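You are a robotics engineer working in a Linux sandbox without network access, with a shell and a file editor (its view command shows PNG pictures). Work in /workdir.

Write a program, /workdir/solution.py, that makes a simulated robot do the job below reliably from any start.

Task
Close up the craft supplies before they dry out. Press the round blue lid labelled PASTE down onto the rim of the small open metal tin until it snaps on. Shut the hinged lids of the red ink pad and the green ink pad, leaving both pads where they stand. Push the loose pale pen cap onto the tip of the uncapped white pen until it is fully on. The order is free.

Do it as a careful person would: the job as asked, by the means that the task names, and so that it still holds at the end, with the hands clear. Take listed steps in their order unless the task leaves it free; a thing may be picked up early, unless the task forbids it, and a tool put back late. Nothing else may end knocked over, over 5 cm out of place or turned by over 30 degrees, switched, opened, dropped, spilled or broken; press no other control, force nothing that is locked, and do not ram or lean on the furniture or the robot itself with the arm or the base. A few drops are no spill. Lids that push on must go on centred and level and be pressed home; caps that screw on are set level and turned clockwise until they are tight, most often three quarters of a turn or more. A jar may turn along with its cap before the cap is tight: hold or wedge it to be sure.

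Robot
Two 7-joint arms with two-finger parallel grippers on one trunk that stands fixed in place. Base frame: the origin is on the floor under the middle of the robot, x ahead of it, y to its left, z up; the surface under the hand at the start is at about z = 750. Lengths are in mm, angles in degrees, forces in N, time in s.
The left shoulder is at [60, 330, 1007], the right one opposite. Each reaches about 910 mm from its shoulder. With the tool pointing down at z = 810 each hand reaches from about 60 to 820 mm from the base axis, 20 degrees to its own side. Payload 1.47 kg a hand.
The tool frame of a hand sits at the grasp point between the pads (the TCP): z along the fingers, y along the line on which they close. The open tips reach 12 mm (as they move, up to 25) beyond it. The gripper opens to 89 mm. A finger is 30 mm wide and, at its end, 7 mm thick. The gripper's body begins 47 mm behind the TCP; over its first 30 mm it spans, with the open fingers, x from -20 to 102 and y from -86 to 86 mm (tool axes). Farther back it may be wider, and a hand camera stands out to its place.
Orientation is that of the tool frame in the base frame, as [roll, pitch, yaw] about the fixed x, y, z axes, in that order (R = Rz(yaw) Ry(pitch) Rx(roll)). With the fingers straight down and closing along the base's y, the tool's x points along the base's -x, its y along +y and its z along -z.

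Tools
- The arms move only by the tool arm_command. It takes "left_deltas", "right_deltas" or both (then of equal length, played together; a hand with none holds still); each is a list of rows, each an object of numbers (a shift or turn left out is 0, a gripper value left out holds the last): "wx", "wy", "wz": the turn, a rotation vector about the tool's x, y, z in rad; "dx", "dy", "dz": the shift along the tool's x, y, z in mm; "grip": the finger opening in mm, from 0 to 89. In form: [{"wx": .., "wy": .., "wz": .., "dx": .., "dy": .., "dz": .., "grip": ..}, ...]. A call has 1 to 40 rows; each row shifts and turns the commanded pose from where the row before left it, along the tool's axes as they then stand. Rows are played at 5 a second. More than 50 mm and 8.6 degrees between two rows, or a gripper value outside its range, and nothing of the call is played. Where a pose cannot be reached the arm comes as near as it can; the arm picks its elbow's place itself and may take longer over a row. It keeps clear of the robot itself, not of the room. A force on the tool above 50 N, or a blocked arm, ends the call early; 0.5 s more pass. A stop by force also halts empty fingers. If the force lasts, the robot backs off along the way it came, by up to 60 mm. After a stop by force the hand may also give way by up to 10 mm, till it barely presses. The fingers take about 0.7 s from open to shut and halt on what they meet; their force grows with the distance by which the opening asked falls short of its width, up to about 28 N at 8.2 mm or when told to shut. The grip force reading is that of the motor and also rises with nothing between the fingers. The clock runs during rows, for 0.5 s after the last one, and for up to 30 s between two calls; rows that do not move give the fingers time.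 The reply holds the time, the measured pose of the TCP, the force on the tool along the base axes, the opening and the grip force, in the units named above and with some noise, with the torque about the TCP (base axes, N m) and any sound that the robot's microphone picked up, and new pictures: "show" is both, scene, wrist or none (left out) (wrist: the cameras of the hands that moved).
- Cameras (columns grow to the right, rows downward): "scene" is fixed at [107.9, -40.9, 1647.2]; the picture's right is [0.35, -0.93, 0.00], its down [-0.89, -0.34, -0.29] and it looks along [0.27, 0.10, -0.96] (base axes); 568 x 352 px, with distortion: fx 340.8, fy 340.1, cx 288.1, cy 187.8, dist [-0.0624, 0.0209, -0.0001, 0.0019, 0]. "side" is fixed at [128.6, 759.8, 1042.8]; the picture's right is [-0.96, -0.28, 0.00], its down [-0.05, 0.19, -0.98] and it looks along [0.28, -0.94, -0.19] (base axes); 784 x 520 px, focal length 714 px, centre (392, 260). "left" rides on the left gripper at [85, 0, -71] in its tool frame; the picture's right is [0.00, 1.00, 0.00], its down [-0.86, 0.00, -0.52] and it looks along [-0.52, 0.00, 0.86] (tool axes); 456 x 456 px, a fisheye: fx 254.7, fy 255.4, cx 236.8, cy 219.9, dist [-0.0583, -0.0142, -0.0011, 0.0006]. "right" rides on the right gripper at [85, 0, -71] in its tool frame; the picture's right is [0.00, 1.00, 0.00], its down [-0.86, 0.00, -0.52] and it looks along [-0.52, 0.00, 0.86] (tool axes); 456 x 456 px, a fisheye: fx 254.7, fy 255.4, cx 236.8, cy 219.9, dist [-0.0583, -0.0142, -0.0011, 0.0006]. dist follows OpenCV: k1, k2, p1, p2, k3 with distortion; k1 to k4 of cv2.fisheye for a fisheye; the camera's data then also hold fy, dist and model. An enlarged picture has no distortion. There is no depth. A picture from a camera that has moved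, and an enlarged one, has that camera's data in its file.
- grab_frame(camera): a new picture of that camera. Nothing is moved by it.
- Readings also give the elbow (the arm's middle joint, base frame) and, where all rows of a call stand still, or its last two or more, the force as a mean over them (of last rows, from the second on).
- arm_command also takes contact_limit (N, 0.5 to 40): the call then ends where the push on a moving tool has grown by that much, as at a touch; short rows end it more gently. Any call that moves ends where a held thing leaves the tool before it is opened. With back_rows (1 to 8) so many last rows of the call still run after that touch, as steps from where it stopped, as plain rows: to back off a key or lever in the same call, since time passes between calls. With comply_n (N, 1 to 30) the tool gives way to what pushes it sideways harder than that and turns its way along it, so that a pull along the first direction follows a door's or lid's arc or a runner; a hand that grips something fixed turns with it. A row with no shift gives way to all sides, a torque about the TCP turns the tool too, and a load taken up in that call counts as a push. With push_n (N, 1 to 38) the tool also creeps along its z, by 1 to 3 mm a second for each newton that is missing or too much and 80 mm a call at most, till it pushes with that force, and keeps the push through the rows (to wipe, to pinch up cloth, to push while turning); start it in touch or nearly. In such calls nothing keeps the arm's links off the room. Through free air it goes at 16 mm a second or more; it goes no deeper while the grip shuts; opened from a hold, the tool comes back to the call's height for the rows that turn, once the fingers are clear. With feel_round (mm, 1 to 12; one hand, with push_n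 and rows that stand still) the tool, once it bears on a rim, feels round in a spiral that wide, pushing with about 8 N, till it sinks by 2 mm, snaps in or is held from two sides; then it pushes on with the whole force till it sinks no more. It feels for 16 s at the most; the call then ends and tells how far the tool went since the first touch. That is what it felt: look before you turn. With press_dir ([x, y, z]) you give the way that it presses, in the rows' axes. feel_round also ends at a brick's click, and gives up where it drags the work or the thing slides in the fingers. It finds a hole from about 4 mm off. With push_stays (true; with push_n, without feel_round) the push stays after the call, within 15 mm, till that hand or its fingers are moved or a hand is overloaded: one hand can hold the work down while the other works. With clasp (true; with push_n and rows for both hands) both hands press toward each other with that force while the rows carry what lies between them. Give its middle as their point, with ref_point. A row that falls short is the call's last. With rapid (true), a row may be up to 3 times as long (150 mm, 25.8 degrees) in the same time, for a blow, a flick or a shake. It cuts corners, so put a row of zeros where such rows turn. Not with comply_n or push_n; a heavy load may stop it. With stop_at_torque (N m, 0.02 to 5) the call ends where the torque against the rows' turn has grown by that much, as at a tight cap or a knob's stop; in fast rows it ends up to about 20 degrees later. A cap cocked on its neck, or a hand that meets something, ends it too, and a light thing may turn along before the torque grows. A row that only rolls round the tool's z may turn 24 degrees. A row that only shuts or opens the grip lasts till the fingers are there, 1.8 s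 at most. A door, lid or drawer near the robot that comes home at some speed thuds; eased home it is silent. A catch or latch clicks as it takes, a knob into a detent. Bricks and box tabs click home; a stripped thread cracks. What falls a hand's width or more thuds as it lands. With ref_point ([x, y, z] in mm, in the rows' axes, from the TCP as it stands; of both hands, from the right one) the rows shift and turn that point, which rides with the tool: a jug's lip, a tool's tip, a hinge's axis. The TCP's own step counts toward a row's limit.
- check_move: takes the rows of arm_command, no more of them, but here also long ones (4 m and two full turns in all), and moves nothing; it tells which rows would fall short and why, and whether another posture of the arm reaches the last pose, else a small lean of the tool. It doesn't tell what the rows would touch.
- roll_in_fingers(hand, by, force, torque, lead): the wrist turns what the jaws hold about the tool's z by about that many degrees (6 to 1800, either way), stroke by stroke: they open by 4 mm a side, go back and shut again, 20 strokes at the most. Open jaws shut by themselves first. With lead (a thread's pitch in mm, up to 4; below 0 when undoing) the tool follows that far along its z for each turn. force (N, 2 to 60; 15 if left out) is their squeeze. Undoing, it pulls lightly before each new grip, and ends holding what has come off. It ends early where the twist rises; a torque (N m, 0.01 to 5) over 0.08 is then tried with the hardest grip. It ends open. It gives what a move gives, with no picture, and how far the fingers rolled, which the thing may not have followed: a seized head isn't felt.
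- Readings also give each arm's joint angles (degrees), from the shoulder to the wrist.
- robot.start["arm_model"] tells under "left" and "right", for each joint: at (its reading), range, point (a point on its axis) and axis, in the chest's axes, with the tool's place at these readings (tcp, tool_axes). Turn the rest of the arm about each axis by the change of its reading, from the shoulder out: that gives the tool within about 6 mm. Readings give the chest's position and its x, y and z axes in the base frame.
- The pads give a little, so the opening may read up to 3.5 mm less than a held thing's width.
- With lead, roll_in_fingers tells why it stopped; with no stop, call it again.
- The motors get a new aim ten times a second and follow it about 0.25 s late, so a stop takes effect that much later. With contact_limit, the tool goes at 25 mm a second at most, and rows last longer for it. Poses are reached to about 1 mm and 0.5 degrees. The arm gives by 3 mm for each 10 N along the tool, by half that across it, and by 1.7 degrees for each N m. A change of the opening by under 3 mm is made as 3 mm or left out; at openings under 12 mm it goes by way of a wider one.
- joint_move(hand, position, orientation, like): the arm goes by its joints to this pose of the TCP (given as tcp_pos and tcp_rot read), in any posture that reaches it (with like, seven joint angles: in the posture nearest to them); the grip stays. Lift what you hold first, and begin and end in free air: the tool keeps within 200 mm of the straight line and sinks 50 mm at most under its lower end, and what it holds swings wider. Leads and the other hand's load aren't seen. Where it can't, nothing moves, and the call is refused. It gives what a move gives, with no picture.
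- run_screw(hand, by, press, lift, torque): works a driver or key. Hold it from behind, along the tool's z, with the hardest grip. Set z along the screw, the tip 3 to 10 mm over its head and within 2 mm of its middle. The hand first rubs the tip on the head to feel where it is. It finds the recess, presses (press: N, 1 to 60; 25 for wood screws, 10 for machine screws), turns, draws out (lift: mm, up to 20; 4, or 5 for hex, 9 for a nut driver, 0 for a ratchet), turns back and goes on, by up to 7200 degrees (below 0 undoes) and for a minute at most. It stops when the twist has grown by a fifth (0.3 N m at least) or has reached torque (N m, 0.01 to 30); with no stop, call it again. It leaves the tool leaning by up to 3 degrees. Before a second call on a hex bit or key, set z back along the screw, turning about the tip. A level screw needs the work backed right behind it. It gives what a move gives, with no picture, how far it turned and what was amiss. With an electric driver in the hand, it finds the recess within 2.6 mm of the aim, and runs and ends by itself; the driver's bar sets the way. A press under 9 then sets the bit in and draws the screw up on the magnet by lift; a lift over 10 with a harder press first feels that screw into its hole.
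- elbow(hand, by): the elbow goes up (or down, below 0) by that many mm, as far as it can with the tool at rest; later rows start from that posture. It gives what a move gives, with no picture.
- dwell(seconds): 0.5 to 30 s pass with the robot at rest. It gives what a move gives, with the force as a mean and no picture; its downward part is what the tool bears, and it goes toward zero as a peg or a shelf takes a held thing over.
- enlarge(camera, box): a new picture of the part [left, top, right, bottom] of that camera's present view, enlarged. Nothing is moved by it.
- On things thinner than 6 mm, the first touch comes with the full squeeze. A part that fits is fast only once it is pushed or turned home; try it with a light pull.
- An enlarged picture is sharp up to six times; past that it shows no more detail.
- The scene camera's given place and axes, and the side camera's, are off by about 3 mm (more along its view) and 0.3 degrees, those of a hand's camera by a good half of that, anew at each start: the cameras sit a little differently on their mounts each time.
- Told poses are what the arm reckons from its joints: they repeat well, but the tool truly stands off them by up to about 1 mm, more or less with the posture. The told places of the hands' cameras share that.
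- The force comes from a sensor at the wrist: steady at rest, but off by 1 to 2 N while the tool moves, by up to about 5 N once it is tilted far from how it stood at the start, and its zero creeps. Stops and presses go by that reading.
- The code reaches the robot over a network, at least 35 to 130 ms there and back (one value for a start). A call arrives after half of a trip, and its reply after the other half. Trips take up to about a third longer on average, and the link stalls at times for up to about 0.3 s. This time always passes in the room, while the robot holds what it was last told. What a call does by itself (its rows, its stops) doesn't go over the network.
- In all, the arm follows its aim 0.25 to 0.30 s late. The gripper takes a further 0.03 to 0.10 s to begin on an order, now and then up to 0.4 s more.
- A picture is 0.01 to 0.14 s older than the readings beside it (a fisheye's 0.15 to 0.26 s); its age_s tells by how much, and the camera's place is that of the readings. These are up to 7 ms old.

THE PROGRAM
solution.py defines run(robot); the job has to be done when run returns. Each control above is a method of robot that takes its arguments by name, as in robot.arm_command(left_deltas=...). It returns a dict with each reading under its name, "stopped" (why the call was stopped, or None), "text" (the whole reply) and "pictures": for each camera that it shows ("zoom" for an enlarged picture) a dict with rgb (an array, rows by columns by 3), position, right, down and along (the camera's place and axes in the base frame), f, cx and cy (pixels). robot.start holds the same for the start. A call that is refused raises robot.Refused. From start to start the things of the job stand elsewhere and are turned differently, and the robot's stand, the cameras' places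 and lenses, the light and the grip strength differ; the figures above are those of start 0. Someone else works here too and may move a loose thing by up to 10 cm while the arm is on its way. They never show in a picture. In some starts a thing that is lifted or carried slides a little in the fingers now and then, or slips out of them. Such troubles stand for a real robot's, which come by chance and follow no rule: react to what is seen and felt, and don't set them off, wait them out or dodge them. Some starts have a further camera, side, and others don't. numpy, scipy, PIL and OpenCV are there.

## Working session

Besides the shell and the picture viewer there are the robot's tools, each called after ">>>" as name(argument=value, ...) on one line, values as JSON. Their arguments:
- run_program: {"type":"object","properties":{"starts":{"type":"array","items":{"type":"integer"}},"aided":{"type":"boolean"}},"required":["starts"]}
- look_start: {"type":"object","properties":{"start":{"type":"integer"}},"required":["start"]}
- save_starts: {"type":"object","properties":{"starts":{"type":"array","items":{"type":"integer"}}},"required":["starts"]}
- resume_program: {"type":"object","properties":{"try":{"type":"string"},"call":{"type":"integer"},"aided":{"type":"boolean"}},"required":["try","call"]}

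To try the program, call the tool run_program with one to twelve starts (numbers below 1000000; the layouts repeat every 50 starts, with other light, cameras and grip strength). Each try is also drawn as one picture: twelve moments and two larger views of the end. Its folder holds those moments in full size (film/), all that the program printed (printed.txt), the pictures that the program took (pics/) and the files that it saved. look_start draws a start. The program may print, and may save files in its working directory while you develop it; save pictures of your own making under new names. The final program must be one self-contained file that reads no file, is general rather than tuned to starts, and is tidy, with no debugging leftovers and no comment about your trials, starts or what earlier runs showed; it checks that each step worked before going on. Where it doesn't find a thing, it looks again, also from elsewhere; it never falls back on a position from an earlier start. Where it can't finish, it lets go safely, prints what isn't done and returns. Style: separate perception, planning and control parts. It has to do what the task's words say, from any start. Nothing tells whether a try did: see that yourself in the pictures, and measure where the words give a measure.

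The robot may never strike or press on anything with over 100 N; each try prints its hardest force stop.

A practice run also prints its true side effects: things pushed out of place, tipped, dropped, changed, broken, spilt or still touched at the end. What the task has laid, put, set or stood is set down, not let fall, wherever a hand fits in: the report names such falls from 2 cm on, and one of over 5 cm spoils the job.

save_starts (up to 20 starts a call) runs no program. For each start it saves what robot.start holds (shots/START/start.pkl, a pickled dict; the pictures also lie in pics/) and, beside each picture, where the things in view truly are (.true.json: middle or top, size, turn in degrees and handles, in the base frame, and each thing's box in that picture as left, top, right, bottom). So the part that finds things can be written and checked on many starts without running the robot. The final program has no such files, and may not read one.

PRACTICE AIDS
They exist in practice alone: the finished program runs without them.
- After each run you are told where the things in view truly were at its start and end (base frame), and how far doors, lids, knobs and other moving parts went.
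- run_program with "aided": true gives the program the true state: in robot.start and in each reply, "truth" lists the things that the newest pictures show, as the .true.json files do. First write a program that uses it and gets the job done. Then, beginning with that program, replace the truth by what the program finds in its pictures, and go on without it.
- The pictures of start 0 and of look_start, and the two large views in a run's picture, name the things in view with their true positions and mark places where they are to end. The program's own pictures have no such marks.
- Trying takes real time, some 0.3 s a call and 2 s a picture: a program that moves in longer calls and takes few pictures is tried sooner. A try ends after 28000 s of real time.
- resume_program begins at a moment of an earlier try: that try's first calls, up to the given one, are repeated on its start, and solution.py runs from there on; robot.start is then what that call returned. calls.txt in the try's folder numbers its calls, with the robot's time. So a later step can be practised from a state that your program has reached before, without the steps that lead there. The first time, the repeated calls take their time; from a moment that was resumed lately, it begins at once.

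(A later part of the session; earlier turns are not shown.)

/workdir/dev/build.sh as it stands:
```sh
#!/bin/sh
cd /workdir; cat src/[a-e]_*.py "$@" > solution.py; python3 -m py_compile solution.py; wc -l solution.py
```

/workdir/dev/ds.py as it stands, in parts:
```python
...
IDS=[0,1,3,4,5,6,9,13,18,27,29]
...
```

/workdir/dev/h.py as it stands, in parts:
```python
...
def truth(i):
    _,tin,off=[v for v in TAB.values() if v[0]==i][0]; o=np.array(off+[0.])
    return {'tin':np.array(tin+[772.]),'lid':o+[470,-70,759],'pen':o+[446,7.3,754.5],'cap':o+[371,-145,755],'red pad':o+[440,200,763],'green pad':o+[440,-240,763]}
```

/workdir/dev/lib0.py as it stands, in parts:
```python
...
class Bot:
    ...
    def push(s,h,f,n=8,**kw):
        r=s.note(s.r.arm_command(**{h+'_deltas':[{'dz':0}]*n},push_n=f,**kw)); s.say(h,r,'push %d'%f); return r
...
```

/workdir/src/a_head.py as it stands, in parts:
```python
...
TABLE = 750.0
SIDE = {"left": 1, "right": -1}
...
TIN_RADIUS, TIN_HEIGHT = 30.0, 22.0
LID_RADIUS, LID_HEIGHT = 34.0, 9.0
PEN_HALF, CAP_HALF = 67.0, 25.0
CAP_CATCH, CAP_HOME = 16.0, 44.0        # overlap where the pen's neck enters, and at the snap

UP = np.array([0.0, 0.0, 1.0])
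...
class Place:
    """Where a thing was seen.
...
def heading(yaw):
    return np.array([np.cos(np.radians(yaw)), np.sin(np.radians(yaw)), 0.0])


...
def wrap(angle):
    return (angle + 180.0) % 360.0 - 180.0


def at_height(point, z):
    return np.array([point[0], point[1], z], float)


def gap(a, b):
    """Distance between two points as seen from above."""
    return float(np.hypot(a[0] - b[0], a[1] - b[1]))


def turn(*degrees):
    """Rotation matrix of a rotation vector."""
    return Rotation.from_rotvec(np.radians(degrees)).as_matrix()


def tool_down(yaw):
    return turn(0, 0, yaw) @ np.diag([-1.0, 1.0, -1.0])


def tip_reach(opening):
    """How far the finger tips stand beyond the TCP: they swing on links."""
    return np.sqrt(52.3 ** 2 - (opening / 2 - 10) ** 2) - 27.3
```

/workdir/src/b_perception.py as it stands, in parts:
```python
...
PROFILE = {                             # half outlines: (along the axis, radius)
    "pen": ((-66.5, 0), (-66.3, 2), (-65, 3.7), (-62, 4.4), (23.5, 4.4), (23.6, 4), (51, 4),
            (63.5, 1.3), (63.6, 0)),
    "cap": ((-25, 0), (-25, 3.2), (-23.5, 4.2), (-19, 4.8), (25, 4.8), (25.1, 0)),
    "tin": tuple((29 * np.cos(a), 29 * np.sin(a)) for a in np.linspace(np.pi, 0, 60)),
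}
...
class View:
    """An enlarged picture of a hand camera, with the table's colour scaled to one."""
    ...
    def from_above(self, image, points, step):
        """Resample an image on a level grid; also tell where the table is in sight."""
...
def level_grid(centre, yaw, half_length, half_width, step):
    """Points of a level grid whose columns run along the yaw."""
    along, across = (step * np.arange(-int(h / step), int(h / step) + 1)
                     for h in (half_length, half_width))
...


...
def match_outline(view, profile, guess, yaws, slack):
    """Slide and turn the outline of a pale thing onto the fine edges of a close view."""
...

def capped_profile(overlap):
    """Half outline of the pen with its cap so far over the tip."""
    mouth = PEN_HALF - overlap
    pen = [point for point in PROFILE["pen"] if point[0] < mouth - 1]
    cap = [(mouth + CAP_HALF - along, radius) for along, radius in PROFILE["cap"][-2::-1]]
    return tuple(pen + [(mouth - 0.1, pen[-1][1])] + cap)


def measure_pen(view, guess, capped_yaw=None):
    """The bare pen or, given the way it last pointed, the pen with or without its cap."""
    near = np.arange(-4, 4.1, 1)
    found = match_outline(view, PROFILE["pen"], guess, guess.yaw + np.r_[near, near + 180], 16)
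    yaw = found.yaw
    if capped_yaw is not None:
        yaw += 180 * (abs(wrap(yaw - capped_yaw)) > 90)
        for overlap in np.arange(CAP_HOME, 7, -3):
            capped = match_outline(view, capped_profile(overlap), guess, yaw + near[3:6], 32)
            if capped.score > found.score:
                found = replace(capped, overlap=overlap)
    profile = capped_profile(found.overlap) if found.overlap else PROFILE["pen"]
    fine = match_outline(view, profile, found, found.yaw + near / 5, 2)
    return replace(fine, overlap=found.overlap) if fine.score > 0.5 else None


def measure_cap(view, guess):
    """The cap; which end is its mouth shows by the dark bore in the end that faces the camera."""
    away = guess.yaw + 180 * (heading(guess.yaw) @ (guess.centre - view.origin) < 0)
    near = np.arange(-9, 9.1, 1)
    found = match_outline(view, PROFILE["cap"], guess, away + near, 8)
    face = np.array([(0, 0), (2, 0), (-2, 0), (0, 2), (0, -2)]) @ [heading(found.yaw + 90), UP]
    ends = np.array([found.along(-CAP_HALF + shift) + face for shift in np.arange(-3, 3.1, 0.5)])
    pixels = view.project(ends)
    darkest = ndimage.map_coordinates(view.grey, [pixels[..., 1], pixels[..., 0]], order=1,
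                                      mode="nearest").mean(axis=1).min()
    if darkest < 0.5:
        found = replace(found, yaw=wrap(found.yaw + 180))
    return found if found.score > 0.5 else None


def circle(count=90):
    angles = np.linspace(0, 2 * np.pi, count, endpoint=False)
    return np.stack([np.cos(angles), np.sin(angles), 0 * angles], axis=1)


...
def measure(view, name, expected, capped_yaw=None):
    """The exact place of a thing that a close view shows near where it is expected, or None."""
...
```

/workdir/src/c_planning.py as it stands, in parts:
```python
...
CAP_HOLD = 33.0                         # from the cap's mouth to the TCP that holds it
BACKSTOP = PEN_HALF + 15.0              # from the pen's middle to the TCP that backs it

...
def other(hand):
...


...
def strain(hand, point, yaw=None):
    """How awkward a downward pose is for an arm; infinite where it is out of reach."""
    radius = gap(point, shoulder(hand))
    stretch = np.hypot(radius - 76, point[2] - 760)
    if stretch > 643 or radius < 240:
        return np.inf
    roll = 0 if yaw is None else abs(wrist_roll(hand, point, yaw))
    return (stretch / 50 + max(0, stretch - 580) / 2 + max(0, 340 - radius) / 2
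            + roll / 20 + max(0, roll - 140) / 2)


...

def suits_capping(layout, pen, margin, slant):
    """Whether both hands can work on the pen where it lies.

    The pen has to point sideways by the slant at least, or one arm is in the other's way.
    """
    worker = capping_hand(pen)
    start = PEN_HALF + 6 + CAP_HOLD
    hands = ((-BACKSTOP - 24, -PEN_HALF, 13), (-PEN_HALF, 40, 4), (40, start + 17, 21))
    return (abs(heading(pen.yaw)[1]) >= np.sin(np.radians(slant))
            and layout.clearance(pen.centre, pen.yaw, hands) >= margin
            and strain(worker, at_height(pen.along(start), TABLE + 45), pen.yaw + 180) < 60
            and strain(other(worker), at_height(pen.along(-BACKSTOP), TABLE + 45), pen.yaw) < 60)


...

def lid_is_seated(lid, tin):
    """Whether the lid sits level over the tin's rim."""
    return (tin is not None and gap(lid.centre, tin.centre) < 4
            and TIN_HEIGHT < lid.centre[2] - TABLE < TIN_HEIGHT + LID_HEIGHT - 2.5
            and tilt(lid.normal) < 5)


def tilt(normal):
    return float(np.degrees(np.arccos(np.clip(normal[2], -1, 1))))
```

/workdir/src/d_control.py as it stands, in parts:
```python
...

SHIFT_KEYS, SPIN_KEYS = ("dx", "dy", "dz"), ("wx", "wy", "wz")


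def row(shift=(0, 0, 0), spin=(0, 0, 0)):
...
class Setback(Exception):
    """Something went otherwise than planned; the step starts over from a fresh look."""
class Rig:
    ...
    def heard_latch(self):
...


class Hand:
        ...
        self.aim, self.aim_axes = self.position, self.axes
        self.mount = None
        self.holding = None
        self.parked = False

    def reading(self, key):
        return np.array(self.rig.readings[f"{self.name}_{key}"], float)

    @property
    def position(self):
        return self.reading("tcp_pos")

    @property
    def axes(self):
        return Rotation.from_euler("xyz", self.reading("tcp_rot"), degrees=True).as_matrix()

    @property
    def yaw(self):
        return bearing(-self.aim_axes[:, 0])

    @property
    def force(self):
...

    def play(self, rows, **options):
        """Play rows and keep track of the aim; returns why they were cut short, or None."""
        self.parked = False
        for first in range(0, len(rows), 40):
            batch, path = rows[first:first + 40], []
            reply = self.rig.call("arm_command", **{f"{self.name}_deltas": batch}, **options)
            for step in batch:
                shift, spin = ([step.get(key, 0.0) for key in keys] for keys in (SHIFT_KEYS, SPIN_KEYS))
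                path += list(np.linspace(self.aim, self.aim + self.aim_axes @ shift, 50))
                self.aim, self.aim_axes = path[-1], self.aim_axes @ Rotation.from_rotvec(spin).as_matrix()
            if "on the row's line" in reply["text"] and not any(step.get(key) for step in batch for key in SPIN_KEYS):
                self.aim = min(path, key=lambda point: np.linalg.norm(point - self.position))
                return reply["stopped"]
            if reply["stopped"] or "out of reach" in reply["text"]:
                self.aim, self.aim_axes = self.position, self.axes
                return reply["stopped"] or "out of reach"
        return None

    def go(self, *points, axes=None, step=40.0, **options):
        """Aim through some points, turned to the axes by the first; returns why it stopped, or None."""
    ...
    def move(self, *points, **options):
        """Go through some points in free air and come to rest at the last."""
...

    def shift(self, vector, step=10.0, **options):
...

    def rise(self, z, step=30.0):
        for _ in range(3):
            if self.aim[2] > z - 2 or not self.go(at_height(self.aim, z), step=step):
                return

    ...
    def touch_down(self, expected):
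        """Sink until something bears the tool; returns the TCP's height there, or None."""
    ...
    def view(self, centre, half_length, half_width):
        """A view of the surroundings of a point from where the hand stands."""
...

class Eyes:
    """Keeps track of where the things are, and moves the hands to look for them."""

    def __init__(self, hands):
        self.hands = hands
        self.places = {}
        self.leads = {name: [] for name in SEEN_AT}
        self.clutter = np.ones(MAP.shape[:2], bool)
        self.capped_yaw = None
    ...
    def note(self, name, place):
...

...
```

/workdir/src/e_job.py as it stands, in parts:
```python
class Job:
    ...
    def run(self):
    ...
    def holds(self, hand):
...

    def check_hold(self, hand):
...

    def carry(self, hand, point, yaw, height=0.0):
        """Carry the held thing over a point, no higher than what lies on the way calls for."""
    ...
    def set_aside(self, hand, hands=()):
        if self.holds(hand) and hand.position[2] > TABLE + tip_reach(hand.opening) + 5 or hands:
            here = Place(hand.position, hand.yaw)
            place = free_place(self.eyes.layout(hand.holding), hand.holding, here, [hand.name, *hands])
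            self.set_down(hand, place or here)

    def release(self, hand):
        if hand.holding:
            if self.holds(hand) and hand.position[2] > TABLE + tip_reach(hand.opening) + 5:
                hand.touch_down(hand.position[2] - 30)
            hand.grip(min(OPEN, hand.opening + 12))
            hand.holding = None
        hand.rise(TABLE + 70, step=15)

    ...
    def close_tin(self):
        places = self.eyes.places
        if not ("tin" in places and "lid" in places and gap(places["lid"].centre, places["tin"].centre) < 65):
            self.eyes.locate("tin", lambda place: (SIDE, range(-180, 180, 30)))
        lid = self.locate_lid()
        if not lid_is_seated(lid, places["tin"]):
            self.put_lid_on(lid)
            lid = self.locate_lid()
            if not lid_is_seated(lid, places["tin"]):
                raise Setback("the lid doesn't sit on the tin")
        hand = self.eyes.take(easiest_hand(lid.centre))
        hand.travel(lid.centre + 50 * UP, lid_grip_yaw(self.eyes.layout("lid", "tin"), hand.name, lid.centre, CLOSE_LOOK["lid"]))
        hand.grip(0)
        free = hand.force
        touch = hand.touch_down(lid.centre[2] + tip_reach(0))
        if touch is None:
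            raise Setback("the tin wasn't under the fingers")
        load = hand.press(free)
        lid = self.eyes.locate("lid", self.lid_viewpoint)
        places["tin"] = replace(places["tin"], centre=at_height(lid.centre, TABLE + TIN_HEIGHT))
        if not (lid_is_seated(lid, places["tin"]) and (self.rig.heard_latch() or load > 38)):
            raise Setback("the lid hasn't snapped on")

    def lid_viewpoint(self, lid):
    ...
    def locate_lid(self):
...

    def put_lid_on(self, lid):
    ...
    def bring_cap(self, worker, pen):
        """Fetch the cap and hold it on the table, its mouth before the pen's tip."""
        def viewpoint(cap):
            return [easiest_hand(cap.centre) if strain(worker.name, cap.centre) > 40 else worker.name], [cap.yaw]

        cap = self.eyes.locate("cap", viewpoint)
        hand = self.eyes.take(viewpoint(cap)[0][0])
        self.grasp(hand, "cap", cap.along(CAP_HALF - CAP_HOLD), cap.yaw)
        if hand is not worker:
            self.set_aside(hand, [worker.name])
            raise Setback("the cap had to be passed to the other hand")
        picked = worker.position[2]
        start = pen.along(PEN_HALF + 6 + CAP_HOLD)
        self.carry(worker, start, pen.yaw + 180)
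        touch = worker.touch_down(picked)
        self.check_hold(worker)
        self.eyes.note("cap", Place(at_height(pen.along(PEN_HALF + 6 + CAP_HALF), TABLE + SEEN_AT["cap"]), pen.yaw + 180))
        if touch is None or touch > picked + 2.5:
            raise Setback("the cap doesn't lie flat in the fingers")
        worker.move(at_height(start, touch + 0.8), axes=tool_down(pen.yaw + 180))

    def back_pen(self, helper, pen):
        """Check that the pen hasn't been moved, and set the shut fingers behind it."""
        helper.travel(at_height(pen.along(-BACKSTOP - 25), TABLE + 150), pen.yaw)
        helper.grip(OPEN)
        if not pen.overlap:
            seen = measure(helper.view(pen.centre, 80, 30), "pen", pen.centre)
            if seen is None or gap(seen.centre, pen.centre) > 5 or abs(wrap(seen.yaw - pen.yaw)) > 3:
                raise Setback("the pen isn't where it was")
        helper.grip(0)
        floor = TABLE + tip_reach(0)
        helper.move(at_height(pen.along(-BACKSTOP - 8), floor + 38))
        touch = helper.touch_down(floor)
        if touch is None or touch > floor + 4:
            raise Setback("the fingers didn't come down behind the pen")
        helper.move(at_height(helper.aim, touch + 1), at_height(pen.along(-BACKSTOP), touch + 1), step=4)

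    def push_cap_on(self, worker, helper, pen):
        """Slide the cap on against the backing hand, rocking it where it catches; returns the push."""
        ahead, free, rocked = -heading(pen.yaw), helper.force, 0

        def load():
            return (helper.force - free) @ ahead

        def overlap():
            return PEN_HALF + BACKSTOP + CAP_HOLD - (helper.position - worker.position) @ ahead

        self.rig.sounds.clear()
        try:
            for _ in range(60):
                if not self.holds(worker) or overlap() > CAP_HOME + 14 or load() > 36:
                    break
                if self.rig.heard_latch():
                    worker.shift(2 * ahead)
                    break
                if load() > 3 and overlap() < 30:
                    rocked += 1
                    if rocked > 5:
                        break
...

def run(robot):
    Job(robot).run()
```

```bash
cd /workdir && python3 - <<'E'
p='src/b_perception.py'; s=open(p).read()
a=s.index('def capped_profile'); b=s.index('def measure_cap(')
s=s[:a]+'''def measure_pen(view, guess, capped_yaw=None):
    """The bare pen or, given the way it last pointed, the pen with or without its cap."""
    near = np.arange(-4, 4.1, 1)
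    found = match_outline(view, PROFILE["pen"], guess, guess.yaw + np.r_[near, near + 180], 16)
    found = match_outline(view, PROFILE["pen"], found, found.yaw + near / 5, 2)
    if capped_yaw is not None and found.score > 0.4:
        yaw = wrap(found.yaw + 180 * (abs(wrap(found.yaw - capped_yaw)) > 90))
        capped = measure_overlap(view, replace(found, yaw=yaw))
        if capped:
            return capped
    return found if found.score > 0.5 else None


def measure_overlap(view, pen):
    """The pen with its cap over the tip, or None if it is bare.

    A dark ring marks the pen's tail, and its cream colour ends at the grey cap's mouth.
    """
    step = 0.25
    grid = level_grid(at_height(pen.centre, TABLE + 8), pen.yaw, 120, 2, step)
    logs = view.from_above(np.log(view.rgb), grid, step)[0].mean(axis=0)
    along = (grid[0] - pen.centre) @ heading(pen.yaw)
    shade = logs.mean(axis=1)
    warmth = ndimage.uniform_filter1d(logs[:, 0] - logs[:, 2], 16)
    dip = (np.minimum(np.roll(shade, 6), np.roll(shade, -6)) - shade) * (np.abs(along + 65) < 35)
    middle = along[dip.argmax()] + PEN_RING
    overlaps = PEN_HALF - (along - middle)
    cooling = (np.roll(warmth, 10) - np.roll(warmth, -10)) * (overlaps > 0) * (overlaps < CAP_HOME + 4)
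    overlap = overlaps[cooling.argmax()]
    if dip.max() < 0.08 or cooling.max() < 0.018 or overlap < 10:
        return None
    return replace(pen, centre=pen.along(middle), overlap=float(overlap))


'''+s[b:]
open(p,'w').write(s)

p='src/a_head.py'; s=open(p).read()
s=s.replace('''CAP_CATCH, CAP_HOME = 16.0, 44.0        # overlap where the pen's neck enters, and at the snap
''','''PEN_RING = 59.0                         # from the dark ring near the pen's tail to its middle
CAP_NECK, CAP_HOME = 16.0, 44.0         # overlap where the pen's neck enters the cap, and at the snap
''')
open(p,'w').write(s)

p='src/c_planning.py'; s=open(p).read()
s=s.replace('''BACKSTOP =''','''CAP_LIP = np.array([-CAP_HOLD, 0.0, 26.0])      # the lower lip of its mouth, in tool axes
CAP_DIP = 13.0                          # how steeply its mouth points down to take the pen's neck
BACKSTOP =''')
s=s.replace('''    if stretch > 643 or radius < 240:
        return np.inf
''','''    across = -SIDE[hand] * point[1]
    if stretch > 643 or radius < 240 or across > 220:
        return np.inf
''').replace('''            + roll / 20 + max(0, roll - 140) / 2)''','''            + max(0, across - 140) / 4 + roll / 20 + max(0, roll - 140) / 2)''')
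a=s.index('def lid_is_seated'); b=s.index('def tilt(')
s=s[:a]+'''def lid_is_seated(lid, tin, max_tilt):
    """Whether the lid sits level over the tin's rim."""
    return (gap(lid.centre, tin.centre) < 4 and tilt(lid.normal) < max_tilt
            and TIN_HEIGHT < lid.centre[2] - TABLE < TIN_HEIGHT + LID_HEIGHT - 2.5)


'''+s[b:]
open(p,'w').write(s)

p='src/d_control.py'; s=open(p).read()
s=s.replace('''    def rise(self''','''    def pivot(self, point, axes, shift=0.0):
        """Turn to the axes about a point of the tool, which meanwhile shifts."""
        return self.go(self.aim + (self.aim_axes - axes) @ point + shift, axes=axes, step=2)

    def rise(self''')
s=s.replace('''    def play(self''','''    @property
    def clearance(self):
        """Height of the finger tips over the table."""
        return self.position[2] - tip_reach(self.opening) - TABLE

    def play(self''')
open(p,'w').write(s)

p='src/e_job.py'; s=open(p).read()
s=s.replace("if self.holds(hand) and hand.position[2] > TABLE + tip_reach(hand.opening) + 5 or hands:","if self.holds(hand) and (hand.clearance > 12 or hands):")
s=s.replace("if self.holds(hand) and hand.position[2] > TABLE + tip_reach(hand.opening) + 5:","if self.holds(hand) and hand.clearance > 12:")
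s=s.replace('''        if not lid_is_seated(lid, places["tin"]):
            self.put_lid_on(lid)
            lid = self.locate_lid()
            if not lid_is_seated(lid, places["tin"]):
''','''        if not self.lid_sits(lid):
            self.put_lid_on(lid)
            lid = self.locate_lid()
            if not self.lid_sits(lid):
''')
s=s.replace('''        if not (lid_is_seated(lid, places["tin"]) and (self.rig.heard_latch() or load > 38)):
            raise Setback("the lid hasn't snapped on")
''','''        if not (self.lid_sits(lid) and (self.rig.heard_latch() or load > 38)):
            raise Setback("the lid hasn't snapped on")

    def lid_sits(self, lid):
        return lid_is_seated(lid, self.eyes.places["tin"], 6 if self.rig.heard_latch() else 3)
''')
a=s.index("        picked = worker.position[2]"); b=s.index("    def back_pen")
s=s[:a]+'''        self.carry(worker, pen.along(PEN_HALF + 6 + CAP_HOLD), pen.yaw + 180)
        worker.pivot(CAP_LIP, cap_axes(pen, CAP_DIP))
        floor = TABLE - (worker.aim_axes @ CAP_LIP)[2]
        touch = worker.touch_down(floor)
        self.check_hold(worker)
        self.eyes.note("cap", Place(pen.along(PEN_HALF + 6 + CAP_HALF), pen.yaw + 180))
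        if touch is None or abs(touch - floor) > 4:
            raise Setback("the cap has slid in the fingers")
        worker.move(at_height(worker.aim, touch + 0.7))

'''+s[b:]
a=s.index("    def push_cap_on"); b=s.index("def run(robot)")
s=s[:a]+'''    def push_cap_on(self, worker, helper, pen):
        """Slide the cap on against the backing hand; returns the push at the end."""
        capper = Capper(worker, helper, pen)
        self.rig.sounds.clear()
        try:
            if pen.overlap < CAP_NECK + 3:
                capper.thread()
            return capper.push_home()
        finally:
            self.slant += 12 * capper.crowded
            capper.relax()


'''+s[b:]
open(p,'w').write(s)

p='src/c_planning.py'; s=open(p).read()
s=s.replace('''def suits_capping(''','''def cap_axes(pen, dip):
    """Tool axes that point the held cap's mouth at the pen, and downward by the dip."""
    return tool_down(pen.yaw + 180) @ turn(0, dip, 0)


def suits_capping(''')
open(p,'w').write(s)

p='src/d_control.py'; s=open(p).read()
s=s.replace('''class Eyes:''','''class Capper:
    """One hand slides the cap along the table onto the pen, whose tail rests against the other."""

    def __init__(self, worker, helper, pen):
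        self.worker, self.helper, self.pen = worker, helper, pen
        self.ahead = -heading(pen.yaw)
        self.free = helper.force
        self.neck = CAP_NECK
        self.crowded = False

    @property
    def load(self):
        return (self.helper.force - self.free) @ self.ahead

    @property
    def overlap(self):
        lip = self.worker.position + self.worker.axes @ CAP_LIP
        return PEN_HALF + BACKSTOP - (self.helper.position - lip) @ self.ahead

    def check(self, stopped):
        self.crowded = stopped == OUT_OF_REACH
        if stopped or self.worker.opening < 5:
            raise Setback(f"the cap couldn't be pushed on: {stopped or 'it has left the fingers'}")

    def advance(self, step, load, overlap):
        """Push on step by step until the load or the overlap is reached, or the cap snaps."""
        while self.load < load and self.overlap < overlap and not self.worker.rig.heard_latch():
            self.check(self.worker.shift(step * self.ahead, step=2))

    def thread(self):
        """Get the pen's neck into the cap's mouth, which is barely wider.

        In the dipped cap the pen hangs by its tip, centred and a little too high.
        Its neck slips in as the cap is levelled under a light push.
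        """
        for _ in range(5):
            self.check(self.worker.pivot(CAP_LIP, cap_axes(self.pen, CAP_DIP)))
            self.advance(3, 1.5, CAP_NECK - 5)
            self.advance(1.5, 1.5, CAP_NECK + 14)
            self.neck = self.overlap
            if not CAP_NECK - 9 < self.neck < CAP_NECK + 14:
                raise Setback("the pen's tip has missed the cap's mouth")
            self.check(self.worker.pivot(CAP_LIP, cap_axes(self.pen, 0), 3 * self.ahead))
            self.advance(2, 4.5, self.neck + 5)
            if self.overlap > self.neck + 4:
                return
            self.check(self.worker.shift(-(self.load + 3) * self.ahead, step=3))
        raise Setback("the pen's neck doesn't enter the cap")

    def push_home(self):
        """Push until the cap snaps, and a little beyond; returns the push."""
        self.advance(3, 36, self.neck + CAP_HOME - CAP_NECK + 12)
        if self.worker.rig.heard_latch():
            self.worker.shift(2 * self.ahead)
        return self.load

    def relax(self):
        """Take the push off, so that nothing springs when the fingers open."""
        ends = (self.worker.position, self.helper.position + 6 * self.ahead)
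        for hand, end in zip((self.worker, self.helper), ends):
            hand.go(at_height(end, hand.aim[2]), step=4)


class Eyes:''')
s=s.replace('''("wx", "wy", "wz")
''','''("wx", "wy", "wz")
OUT_OF_REACH = "out of reach"
''',1).replace('''"out of reach" in reply''','''OUT_OF_REACH in reply''').replace('''or "out of reach"
''','''or OUT_OF_REACH
''')
open(p,'w').write(s)
E
cat > /tmp/t4.py <<'E'
exec(open('/workdir/dev/h.py').read())
import pickle
for i in IDS:
    p=measure(view(i,'pen'),'pen',truth(i)['pen'],-11.7); print(i,p.centre-truth(i)['pen'],round(p.yaw,1),round(p.score,2),p.overlap)
for r,n,c in (('015_start1',118,(446,7.3)),('015_start1',123,(446,7.3)),('015_start1',189,(437,1)),('015_start1',192,(437,1)),('015_start1',198,(437,1)),('015_start0',187,(389,54)),('015_start0',190,(389,54))):
    c=np.array([*c,754.5]); p=measure(View(*pickle.load(open('runs/%s/v%03d.pkl'%(r,n),'rb'))),'pen',c,-11.7); print(r,n,p.centre-c,round(p.yaw,1),round(p.score,2),p.overlap)
E
python3 /tmp/t4.py; dev/build.sh dev/wrap.py
```

```text
0 [-1.19 -0.09  0.  ] -11.4 0.74 0.0
1 [-0.97 -0.28  0.  ] -11.6 0.77 0.0
3 [0.13 0.58 0.  ] -11.4 0.71 0.0
4 [-1.35  0.51  0.  ] -11.6 0.68 0.0
5 [-0.61  0.74  0.  ] -11.8 0.8 0.0
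6 [0.76 1.   0.  ] -11.6 0.77 0.0
9 [-0.02  0.92  0.  ] -11.4 0.71 0.0
13 [-1.23  1.41  0.  ] -11.2 0.72 0.0
18 [-1.44 -0.04  0.  ] -11.4 0.76 0.0
27 [-1.94 -0.32  0.  ] -11.8 0.71 0.0
29 [-0.95 -0.15  0.  ] -11.8 0.71 0.0
015_start1 118 [-0.94  0.01  0.  ] -11.4 0.77 0.0
015_start1 123 [-1.23 -0.09  0.  ] -11.6 0.69 0.0
015_start1 189 [-1.31 -0.93  0.  ] -11.2 0.73 43.49999999999996
015_start1 192 [-1.22 -0.54  0.  ] -11.2 0.68 43.74999999999996
015_start1 198 [-1.27 -0.29  0.  ] -10.2 0.56 43.00000000000002
015_start0 187 [-1.19 -0.65  0.  ] -11.0 0.71 43.24999999999998
015_start0 190 [-1.65 -0.38  0.  ] -10.6 0.69 43.000000000000014
1443 solution.py
```

```bash
cd /workdir; ls; ls runs | tail -5; wc -l src/*.py solution.py; cat dev/build.sh
```

```text
__pycache__
dev
pics
runs
shots
solution.py
src
start0
016_start1
017_start1
018_start1
019_start1
020_start1
    84 src/a_head.py
   375 src/b_perception.py
   214 src/c_planning.py
   388 src/d_control.py
   319 src/e_job.py
  1443 solution.py
  2823 total
#!/bin/sh
cd /workdir; cat src/[a-e]_*.py "$@" > solution.py; python3 -m py_compile solution.py; wc -l solution.py
```

```bash
cd /workdir; cat src/a_head.py; cat src/d_control.py
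```

```text
"""Close the paste tin, shut both ink pads and cap the pen.

Lengths are in mm, angles in degrees and forces in N, all in the base frame unless
said otherwise.  A hand's "yaw" is the heading from its camera toward its fingers.
"""
import re
from dataclasses import dataclass, replace
from functools import lru_cache

import cv2
import numpy as np
from scipy import ndimage, optimize
from scipy.spatial.transform import Rotation

# The robot
TABLE = 750.0
SIDE = {"left": 1, "right": -1}
CAMERA_MOUNT = np.array([85.0, 0.0, -71.0])
CAMERA_AXES = np.array([[0, 1, 0], [-0.8559, 0, -0.5171], [-0.5171, 0, 0.8559]]).T
OPEN = 89.0

# The things
PADS = ("red pad", "green pad")
PAD_DEPTH, PAD_WIDTH, PAD_HINGE_HEIGHT, PAD_LID_THICKNESS = 60.0, 84.0, 9.0, 7.5
TIN_RADIUS, TIN_HEIGHT = 30.0, 22.0
LID_RADIUS, LID_HEIGHT = 34.0, 9.0
PEN_HALF, CAP_HALF = 67.0, 25.0
PEN_RING = 59.0                         # from the dark ring near the pen's tail to its middle
CAP_NECK, CAP_HOME = 16.0, 44.0         # overlap where the pen's neck enters the cap, and at the snap

UP = np.array([0.0, 0.0, 1.0])


@dataclass(frozen=True)
class Place:
    """Where a thing was seen.

    The yaw points to a pad's hinge, the pen's tip or the cap's mouth.
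    """
    centre: np.ndarray
    yaw: float = 0.0
    score: float = 0.0
    opening: float = 0.0                # pads: angle of the hinged lid
    normal: tuple = (0.0, 0.0, 1.0)     # tin lid: its axis
    overlap: float = 0.0                # pen: how far the cap is over its tip

    def along(self, distance):
        return self.centre + distance * heading(self.yaw)


def heading(yaw):
    return np.array([np.cos(np.radians(yaw)), np.sin(np.radians(yaw)), 0.0])


def bearing(vector):
    return float(np.degrees(np.arctan2(vector[1], vector[0])))


def wrap(angle):
    return (angle + 180.0) % 360.0 - 180.0


def at_height(point, z):
    return np.array([point[0], point[1], z], float)


def gap(a, b):
    """Distance between two points as seen from above."""
    return float(np.hypot(a[0] - b[0], a[1] - b[1]))


def turn(*degrees):
    """Rotation matrix of a rotation vector."""
    return Rotation.from_rotvec(np.radians(degrees)).as_matrix()


def tool_down(yaw):
    return turn(0, 0, yaw) @ np.diag([-1.0, 1.0, -1.0])


def tip_reach(opening):
    """How far the finger tips stand beyond the TCP: they swing on links."""
    return np.sqrt(52.3 ** 2 - (opening / 2 - 10) ** 2) - 27.3


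# --------------------------------------------------------------------------------------
# Control
# --------------------------------------------------------------------------------------

SHIFT_KEYS, SPIN_KEYS = ("dx", "dy", "dz"), ("wx", "wy", "wz")
OUT_OF_REACH = "out of reach"


def row(shift=(0, 0, 0), spin=(0, 0, 0)):
    return dict(zip(SHIFT_KEYS + SPIN_KEYS, map(float, (*shift, *spin))))


class Setback(Exception):
    """Something went otherwise than planned; the step starts over from a fresh look."""


class Rig:
    """The robot's controls, its latest readings and what it has heard."""

    def __init__(self, robot):
        self.robot = robot
        self.readings = robot.start
        self.sounds = []

    def call(self, control, **arguments):
        try:
            reply = getattr(self.robot, control)(**arguments)
        except self.robot.Refused as refusal:
            raise Setback(f"{control} was refused: {refusal}") from refusal
        if "left_tcp_pos" in reply:
            self.readings = reply
        self.sounds += re.findall(r"heard: (.*)", reply["text"])
        return reply

    def heard_latch(self):
        return any("snap" in sound or "click" in sound for sound in self.sounds)


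class Hand:
    """One arm with its gripper and camera; the aim is the pose that it was last told."""

    def __init__(self, rig, name):
        self.rig = rig
        self.name = name
        self.aim, self.aim_axes = self.position, self.axes
        self.mount = None
        self.holding = None
        self.parked = False

    def reading(self, key):
        return np.array(self.rig.readings[f"{self.name}_{key}"], float)

    @property
    def position(self):
        return self.reading("tcp_pos")

    @property
    def axes(self):
        return Rotation.from_euler("xyz", self.reading("tcp_rot"), degrees=True).as_matrix()

    @property
    def yaw(self):
        return bearing(-self.aim_axes[:, 0])

    @property
    def force(self):
        return self.reading("force")

    @property
    def opening(self):
        return float(self.reading("grip_width"))

    @property
    def clearance(self):
        """Height of the finger tips over the table."""
        return self.position[2] - tip_reach(self.opening) - TABLE

    def play(self, rows, **options):
        """Play rows and keep track of the aim; returns why they were cut short, or None."""
        self.parked = False
        for first in range(0, len(rows), 40):
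            batch, path = rows[first:first + 40], []
            reply = self.rig.call("arm_command", **{f"{self.name}_deltas": batch}, **options)
            for step in batch:
                shift, spin = ([step.get(key, 0.0) for key in keys] for keys in (SHIFT_KEYS, SPIN_KEYS))
                path += list(np.linspace(self.aim, self.aim + self.aim_axes @ shift, 50))
                self.aim, self.aim_axes = path[-1], self.aim_axes @ Rotation.from_rotvec(spin).as_matrix()
            if "on the row's line" in reply["text"] and not any(step.get(key) for step in batch for key in SPIN_KEYS):
                self.aim = min(path, key=lambda point: np.linalg.norm(point - self.position))
                return reply["stopped"]
            if reply["stopped"] or OUT_OF_REACH in reply["text"]:
                self.aim, self.aim_axes = self.position, self.axes
                return reply["stopped"] or OUT_OF_REACH
        return None

    def go(self, *points, axes=None, step=40.0, **options):
        """Aim through some points, turned to the axes by the first; returns why it stopped, or None."""
        position, present, rows = self.aim, self.aim_axes, []
        spin = Rotation.from_matrix(np.eye(3) if axes is None else present.T @ axes).as_rotvec()
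        for point in points:
            count = int(max(np.linalg.norm(point - position) / step, np.degrees(np.linalg.norm(spin)) / 8)) + 1
            for _ in range(count):
                rows.append(row(present.T @ (point - position) / count, spin / count))
                present = present @ Rotation.from_rotvec(spin / count).as_matrix()
            position, spin = point, np.zeros(3)
        return self.play(rows + [row()], **options)

    def move(self, *points, **options):
        """Go through some points in free air and come to rest at the last."""
        stopped = self.go(*points, **options)
        if stopped or np.linalg.norm(self.position - points[-1]) > 5:
            self.aim = self.position
            raise Setback(f"the {self.name} hand didn't get through: {stopped or 'it fell short'}")

    def shift(self, vector, step=10.0, **options):
        return self.go(self.aim + vector, step=step, **options)

    def pivot(self, point, axes, shift=0.0):
        """Turn to the axes about a point of the tool, which meanwhile shifts."""
        return self.go(self.aim + (self.aim_axes - axes) @ point + shift, axes=axes, step=2)

    def rise(self, z, step=30.0):
        for _ in range(3):
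            if self.aim[2] > z - 2 or not self.go(at_height(self.aim, z), step=step):
                return

    def grip(self, opening):
        if abs(self.opening - opening) > 1.5:
            self.play([{"grip": float(opening)}])

    def turn_to(self, yaw, step=20.0):
        """Roll to a yaw on the spot, the way round that the wrist allows."""
        roll = self.reading("joint angles")[6]
        angle = min(wrap(yaw - self.yaw) + np.array([0, 360, -360]),
                    key=lambda a: abs(a) + 100 * max(0, abs(roll + SIDE[self.name] * a) - 185))
        count = int(abs(angle) / step) + 1
        if abs(angle) > 6 and self.play([row(spin=(0, 0, -np.radians(angle) / count))] * count + [row()]):
            raise Setback(f"the {self.name} hand was stopped while turning")

    def swing(self, point, yaw):
        """Go by the joints to a downward pose, with the elbow up."""
        axes, self.parked = tool_down(yaw), False
        reply = self.rig.call("joint_move", hand=self.name, position=point.tolist(),
                              orientation=Rotation.from_matrix(axes).as_euler("xyz", degrees=True).tolist(),
                              like=[float(angle) for angle in posture(self.name, point, yaw)])
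        if reply["stopped"] or np.linalg.norm(self.position - point) > 5:
            self.aim, self.aim_axes = self.position, self.axes
            raise Setback(f"the {self.name} arm didn't get through: {reply['stopped'] or 'it fell short'}")
        self.aim, self.aim_axes = point, axes

    def travel(self, point, yaw):
        """Bring the empty hand to a downward pose, high over the things if it is far."""
        if gap(point, self.aim) > 120 or abs(wrap(yaw - self.yaw)) > 25:
            self.lift_clear()
            self.swing(overhead(self.name, point), yaw)
            if np.allclose(self.aim, point):
                return
        else:
            self.rise(min(point[2], TABLE + 110))
        self.move(at_height(point, max(point[2], min(self.aim[2], TABLE + 100))), point, axes=tool_down(yaw))

    def lift_clear(self):
        if self.aim[2] < TRAVEL_HEIGHT - 5:
            self.rise(TABLE + 100)
            self.move(overhead(self.name, self.aim), step=45)

    def park(self):
        if not self.parked:
            self.travel(np.array([380.0, 400.0 * SIDE[self.name], 960.0]), 180 + 20 * SIDE[self.name])
            self.parked = True

    def touch_down(self, expected):
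        """Sink until something bears the tool; returns the TCP's height there, or None."""
        free = self.force
        for z, step, limit in [(expected + 7, 5.0, 4.0)] + 3 * [(expected - 6, 1.2, 2.5)]:
            if self.aim[2] > z + 1 and self.go(at_height(self.aim, z), step=step, contact_limit=limit):
                touch = self.position[2]
                self.shift(-1.5 * UP)
                if (self.force - free)[2] > 1 or self.position[2] > touch - 0.4:
                    return touch
        return None

    def press(self, free):
        """From a touch, press harder step by step until a latch is heard; returns the push.

        The hand gives way sideways, so that the thing isn't dragged, and ends clear of it.
        """
        start = self.aim
        for _ in range(40):
            load, latched = self.force - free, self.rig.heard_latch()
            if load[2] > 41 or self.position[2] < start[2] - 25:
                break
            if self.shift(0.4 * at_height(load, 0) - 1.5 * UP) or latched:
                break
        push = (self.force - free)[2]
        self.go(start + 2 * UP, start + 12 * UP, step=5)
        return push

    def picture(self, points):
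        """An enlarged picture of the hand's camera that holds these points, given in tool axes."""
        lens = self.rig.robot.start["pictures"][self.name]
        rays = (points - CAMERA_MOUNT) @ CAMERA_AXES
        rays[:, 2] = np.maximum(rays[:, 2], 1.0)
        matrix = np.array([[lens["f"], 0, lens["cx"]], [0, lens["fy"], lens["cy"]], [0, 0, 1]])
        pixels = cv2.fisheye.distortPoints((rays[:, :2] / rays[:, 2:])[:, None], matrix,
                                           np.array(lens["dist"], float))[:, 0]
        pixels = pixels.clip(0, np.array(lens["rgb"].shape[1::-1]) - 1)
        box = [int(value) for value in (*pixels.min(axis=0), *pixels.max(axis=0))]
        return self.rig.call("enlarge", camera=self.name, box=box)["pictures"]["zoom"]

    def calibrate(self):
        """Find where the camera sits from its picture of the open fingers."""
        if self.mount is None and self.opening > OPEN - 2:
            picture = self.picture(np.array([(20, 60, 15), (20, -60, 15), (-20, 0, -25)], float))
            view = View(picture, np.zeros(3), np.eye(3), CAMERA_MOUNT, self.opening)
            self.mount = fit_camera_mount(view, self.opening)

    def view(self, centre, half_length, half_width):
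        """A view of the surroundings of a point from where the hand stands."""
        self.calibrate()
        spread = np.array([(half_length, 0, 0), (-half_length, 0, 0), (0, half_width, 0), (0, -half_width, 0)])
        picture = self.picture((centre - self.position) @ self.axes + spread)
        mount = CAMERA_MOUNT if self.mount is None else self.mount
        return View(picture, self.position, self.axes, mount, self.opening)


class Capper:
    """One hand slides the cap along the table onto the pen, whose tail rests against the other."""

    def __init__(self, worker, helper, pen):
        self.worker, self.helper, self.pen = worker, helper, pen
        self.ahead = -heading(pen.yaw)
        self.free = helper.force
        self.neck = CAP_NECK
        self.crowded = False

    @property
    def load(self):
        return (self.helper.force - self.free) @ self.ahead

    @property
    def overlap(self):
        lip = self.worker.position + self.worker.axes @ CAP_LIP
        return PEN_HALF + BACKSTOP - (self.helper.position - lip) @ self.ahead

    def check(self, stopped):
        self.crowded = stopped == OUT_OF_REACH
        if stopped or self.worker.opening < 5:
            raise Setback(f"the cap couldn't be pushed on: {stopped or 'it has left the fingers'}")

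    def advance(self, step, load, overlap):
        """Push on step by step until the load or the overlap is reached, or the cap snaps."""
        while self.load < load and self.overlap < overlap and not self.worker.rig.heard_latch():
            self.check(self.worker.shift(step * self.ahead, step=2))

    def thread(self):
        """Get the pen's neck into the cap's mouth, which is barely wider.

        In the dipped cap the pen hangs by its tip, centred and a little too high.
        Its neck slips in as the cap is levelled under a light push.
        """
        for _ in range(5):
            self.check(self.worker.pivot(CAP_LIP, cap_axes(self.pen, CAP_DIP)))
            self.advance(3, 1.5, CAP_NECK - 5)
            self.advance(1.5, 1.5, CAP_NECK + 14)
            self.neck = self.overlap
            if not CAP_NECK - 9 < self.neck < CAP_NECK + 14:
                raise Setback("the pen's tip has missed the cap's mouth")
            self.check(self.worker.pivot(CAP_LIP, cap_axes(self.pen, 0), 3 * self.ahead))
            self.advance(2, 4.5, self.neck + 5)
            if self.overlap > self.neck + 4:
                return
            self.check(self.worker.shift(-(self.load + 3) * self.ahead, step=3))
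        raise Setback("the pen's neck doesn't enter the cap")

    def push_home(self):
        """Push until the cap snaps, and a little beyond; returns the push."""
        self.advance(3, 36, self.neck + CAP_HOME - CAP_NECK + 12)
        if self.worker.rig.heard_latch():
            self.worker.shift(2 * self.ahead)
        return self.load

    def relax(self):
        """Take the push off, so that nothing springs when the fingers open."""
        ends = (self.worker.position, self.helper.position + 6 * self.ahead)
        for hand, end in zip((self.worker, self.helper), ends):
            hand.go(at_height(end, hand.aim[2]), step=4)


class Eyes:
    """Keeps track of where the things are, and moves the hands to look for them."""

    def __init__(self, hands):
        self.hands = hands
        self.places = {}
        self.leads = {name: [] for name in SEEN_AT}
        self.clutter = np.ones(MAP.shape[:2], bool)
        self.capped_yaw = None

    def take(self, hand):
        """A hand to work with, the other one being out of its way."""
        self.hands[other(hand)].park()
        return self.hands[hand]

    def look(self, point, look, hands, yaws):
        choice = easiest_look(point, look, hands, yaws) or easiest_look(point, look, SIDE, range(-180, 180, 30))
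        if choice is None:
            return None
        hand = self.take(choice[0])
        hand.travel(look_position(point, choice[1], look), choice[1])
        hand.grip(OPEN)
        return hand.view(point, *look[2:])

    def survey(self, names, aside=False):
        """Look over the whole table for some things, and map what else lies on it."""
        nearest, leads = np.full(MAP.shape[:2], np.inf), {name: [] for name in names}
        for x, y in SURVEY_TILES:
            hand = "left" if y > 0 or (y == 0 and aside) else "right"
            tile = np.array([x - 30.0 * aside, y, TABLE])
            view = self.look(tile, WIDE_LOOK, [hand], [-90 * SIDE[hand] if aside else 180])
            for name in names:
                leads[name] += spot(view, name, tile + SEEN_AT[name] * UP, 190)
            clutter, seen = find_clutter(view, MAP, MAP_STEP)
            distance = np.where(seen, off_line(MAP, tile, tile), np.inf)
            self.clutter = np.where(distance < nearest, clutter, self.clutter)
            nearest = np.minimum(nearest, distance)
        for name in sorted(names, key=lambda name: name == "cap"):
            self.leads[name] = self.ranked(name, leads[name])
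            if self.leads[name] and name not in self.places:
                self.note(name, self.leads[name].pop(0))
        for name, place in self.places.items():
            self.note(name, place)

    def ranked(self, name, leads):
        """The best few distinct leads that are in reach and aren't another known thing."""
        others = [(key, place) for key, place in self.places.items()
                  if key != name and (key, name) in (("pen", "cap"), ("cap", "pen"))]
        kept = []
        for lead in sorted(leads, key=lambda lead: -lead.score):
            if (easiest_hand(lead.centre) and all(gap(lead.centre, k.centre) > 30 for k in kept)
                    and not any(covers(key, place, lead.centre, 3) for key, place in others)):
                kept.append(lead)
        return kept[:3]

    def note(self, name, place):
        self.places[name] = place
        if name in BODY:
            self.clutter &= ~covers(name, place, MAP, 26 if name == "tin" else 16)

    def layout(self, *without):
        return Layout(self.clutter, {name: place for name, place in self.places.items()
                                     if name in BODY and name not in without})

    def guesses(self, name):
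        """Where to look for a thing: where it was, then around there, then everywhere."""
        if name in self.places:
            last = self.places[name]
            yield last
            around = at_height(last.centre, TABLE + SEEN_AT[name])
            view = self.look(around, WIDE_LOOK, SIDE, range(-180, 180, 45))
            if view:
                yield from self.ranked(name, spot(view, name, around, 170))[:2]
        yield from self.leads[name]
        for aside in (False, True):
            self.survey([name], aside)
            yield from [self.places[name]] * (name in self.places) + self.leads[name]

    def locate(self, name, viewpoint):
        """Find a thing and measure it from close by.

        viewpoint(place) gives the hands and yaws from which a thing there is to be seen.
        """
        for guess in self.guesses(name):
            for _ in range(4):
                hands, yaws = viewpoint(guess)
                middle = guess.along(CAP_HALF - guess.overlap / 2) if guess.overlap else guess.centre
                view = self.look(middle, CLOSE_LOOK[name], hands, yaws)
                found = view and measure(view, name, middle, self.capped_yaw)
                if not found:
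                    break
                self.note(name, found)
                swung = name in ("pen", "cap") and abs(wrap(found.yaw - guess.yaw)) > 20
                if gap(found.centre, guess.centre) < 20 and not swung:
                    return found
                guess = found
        raise Setback(f"the {name} wasn't found")
```

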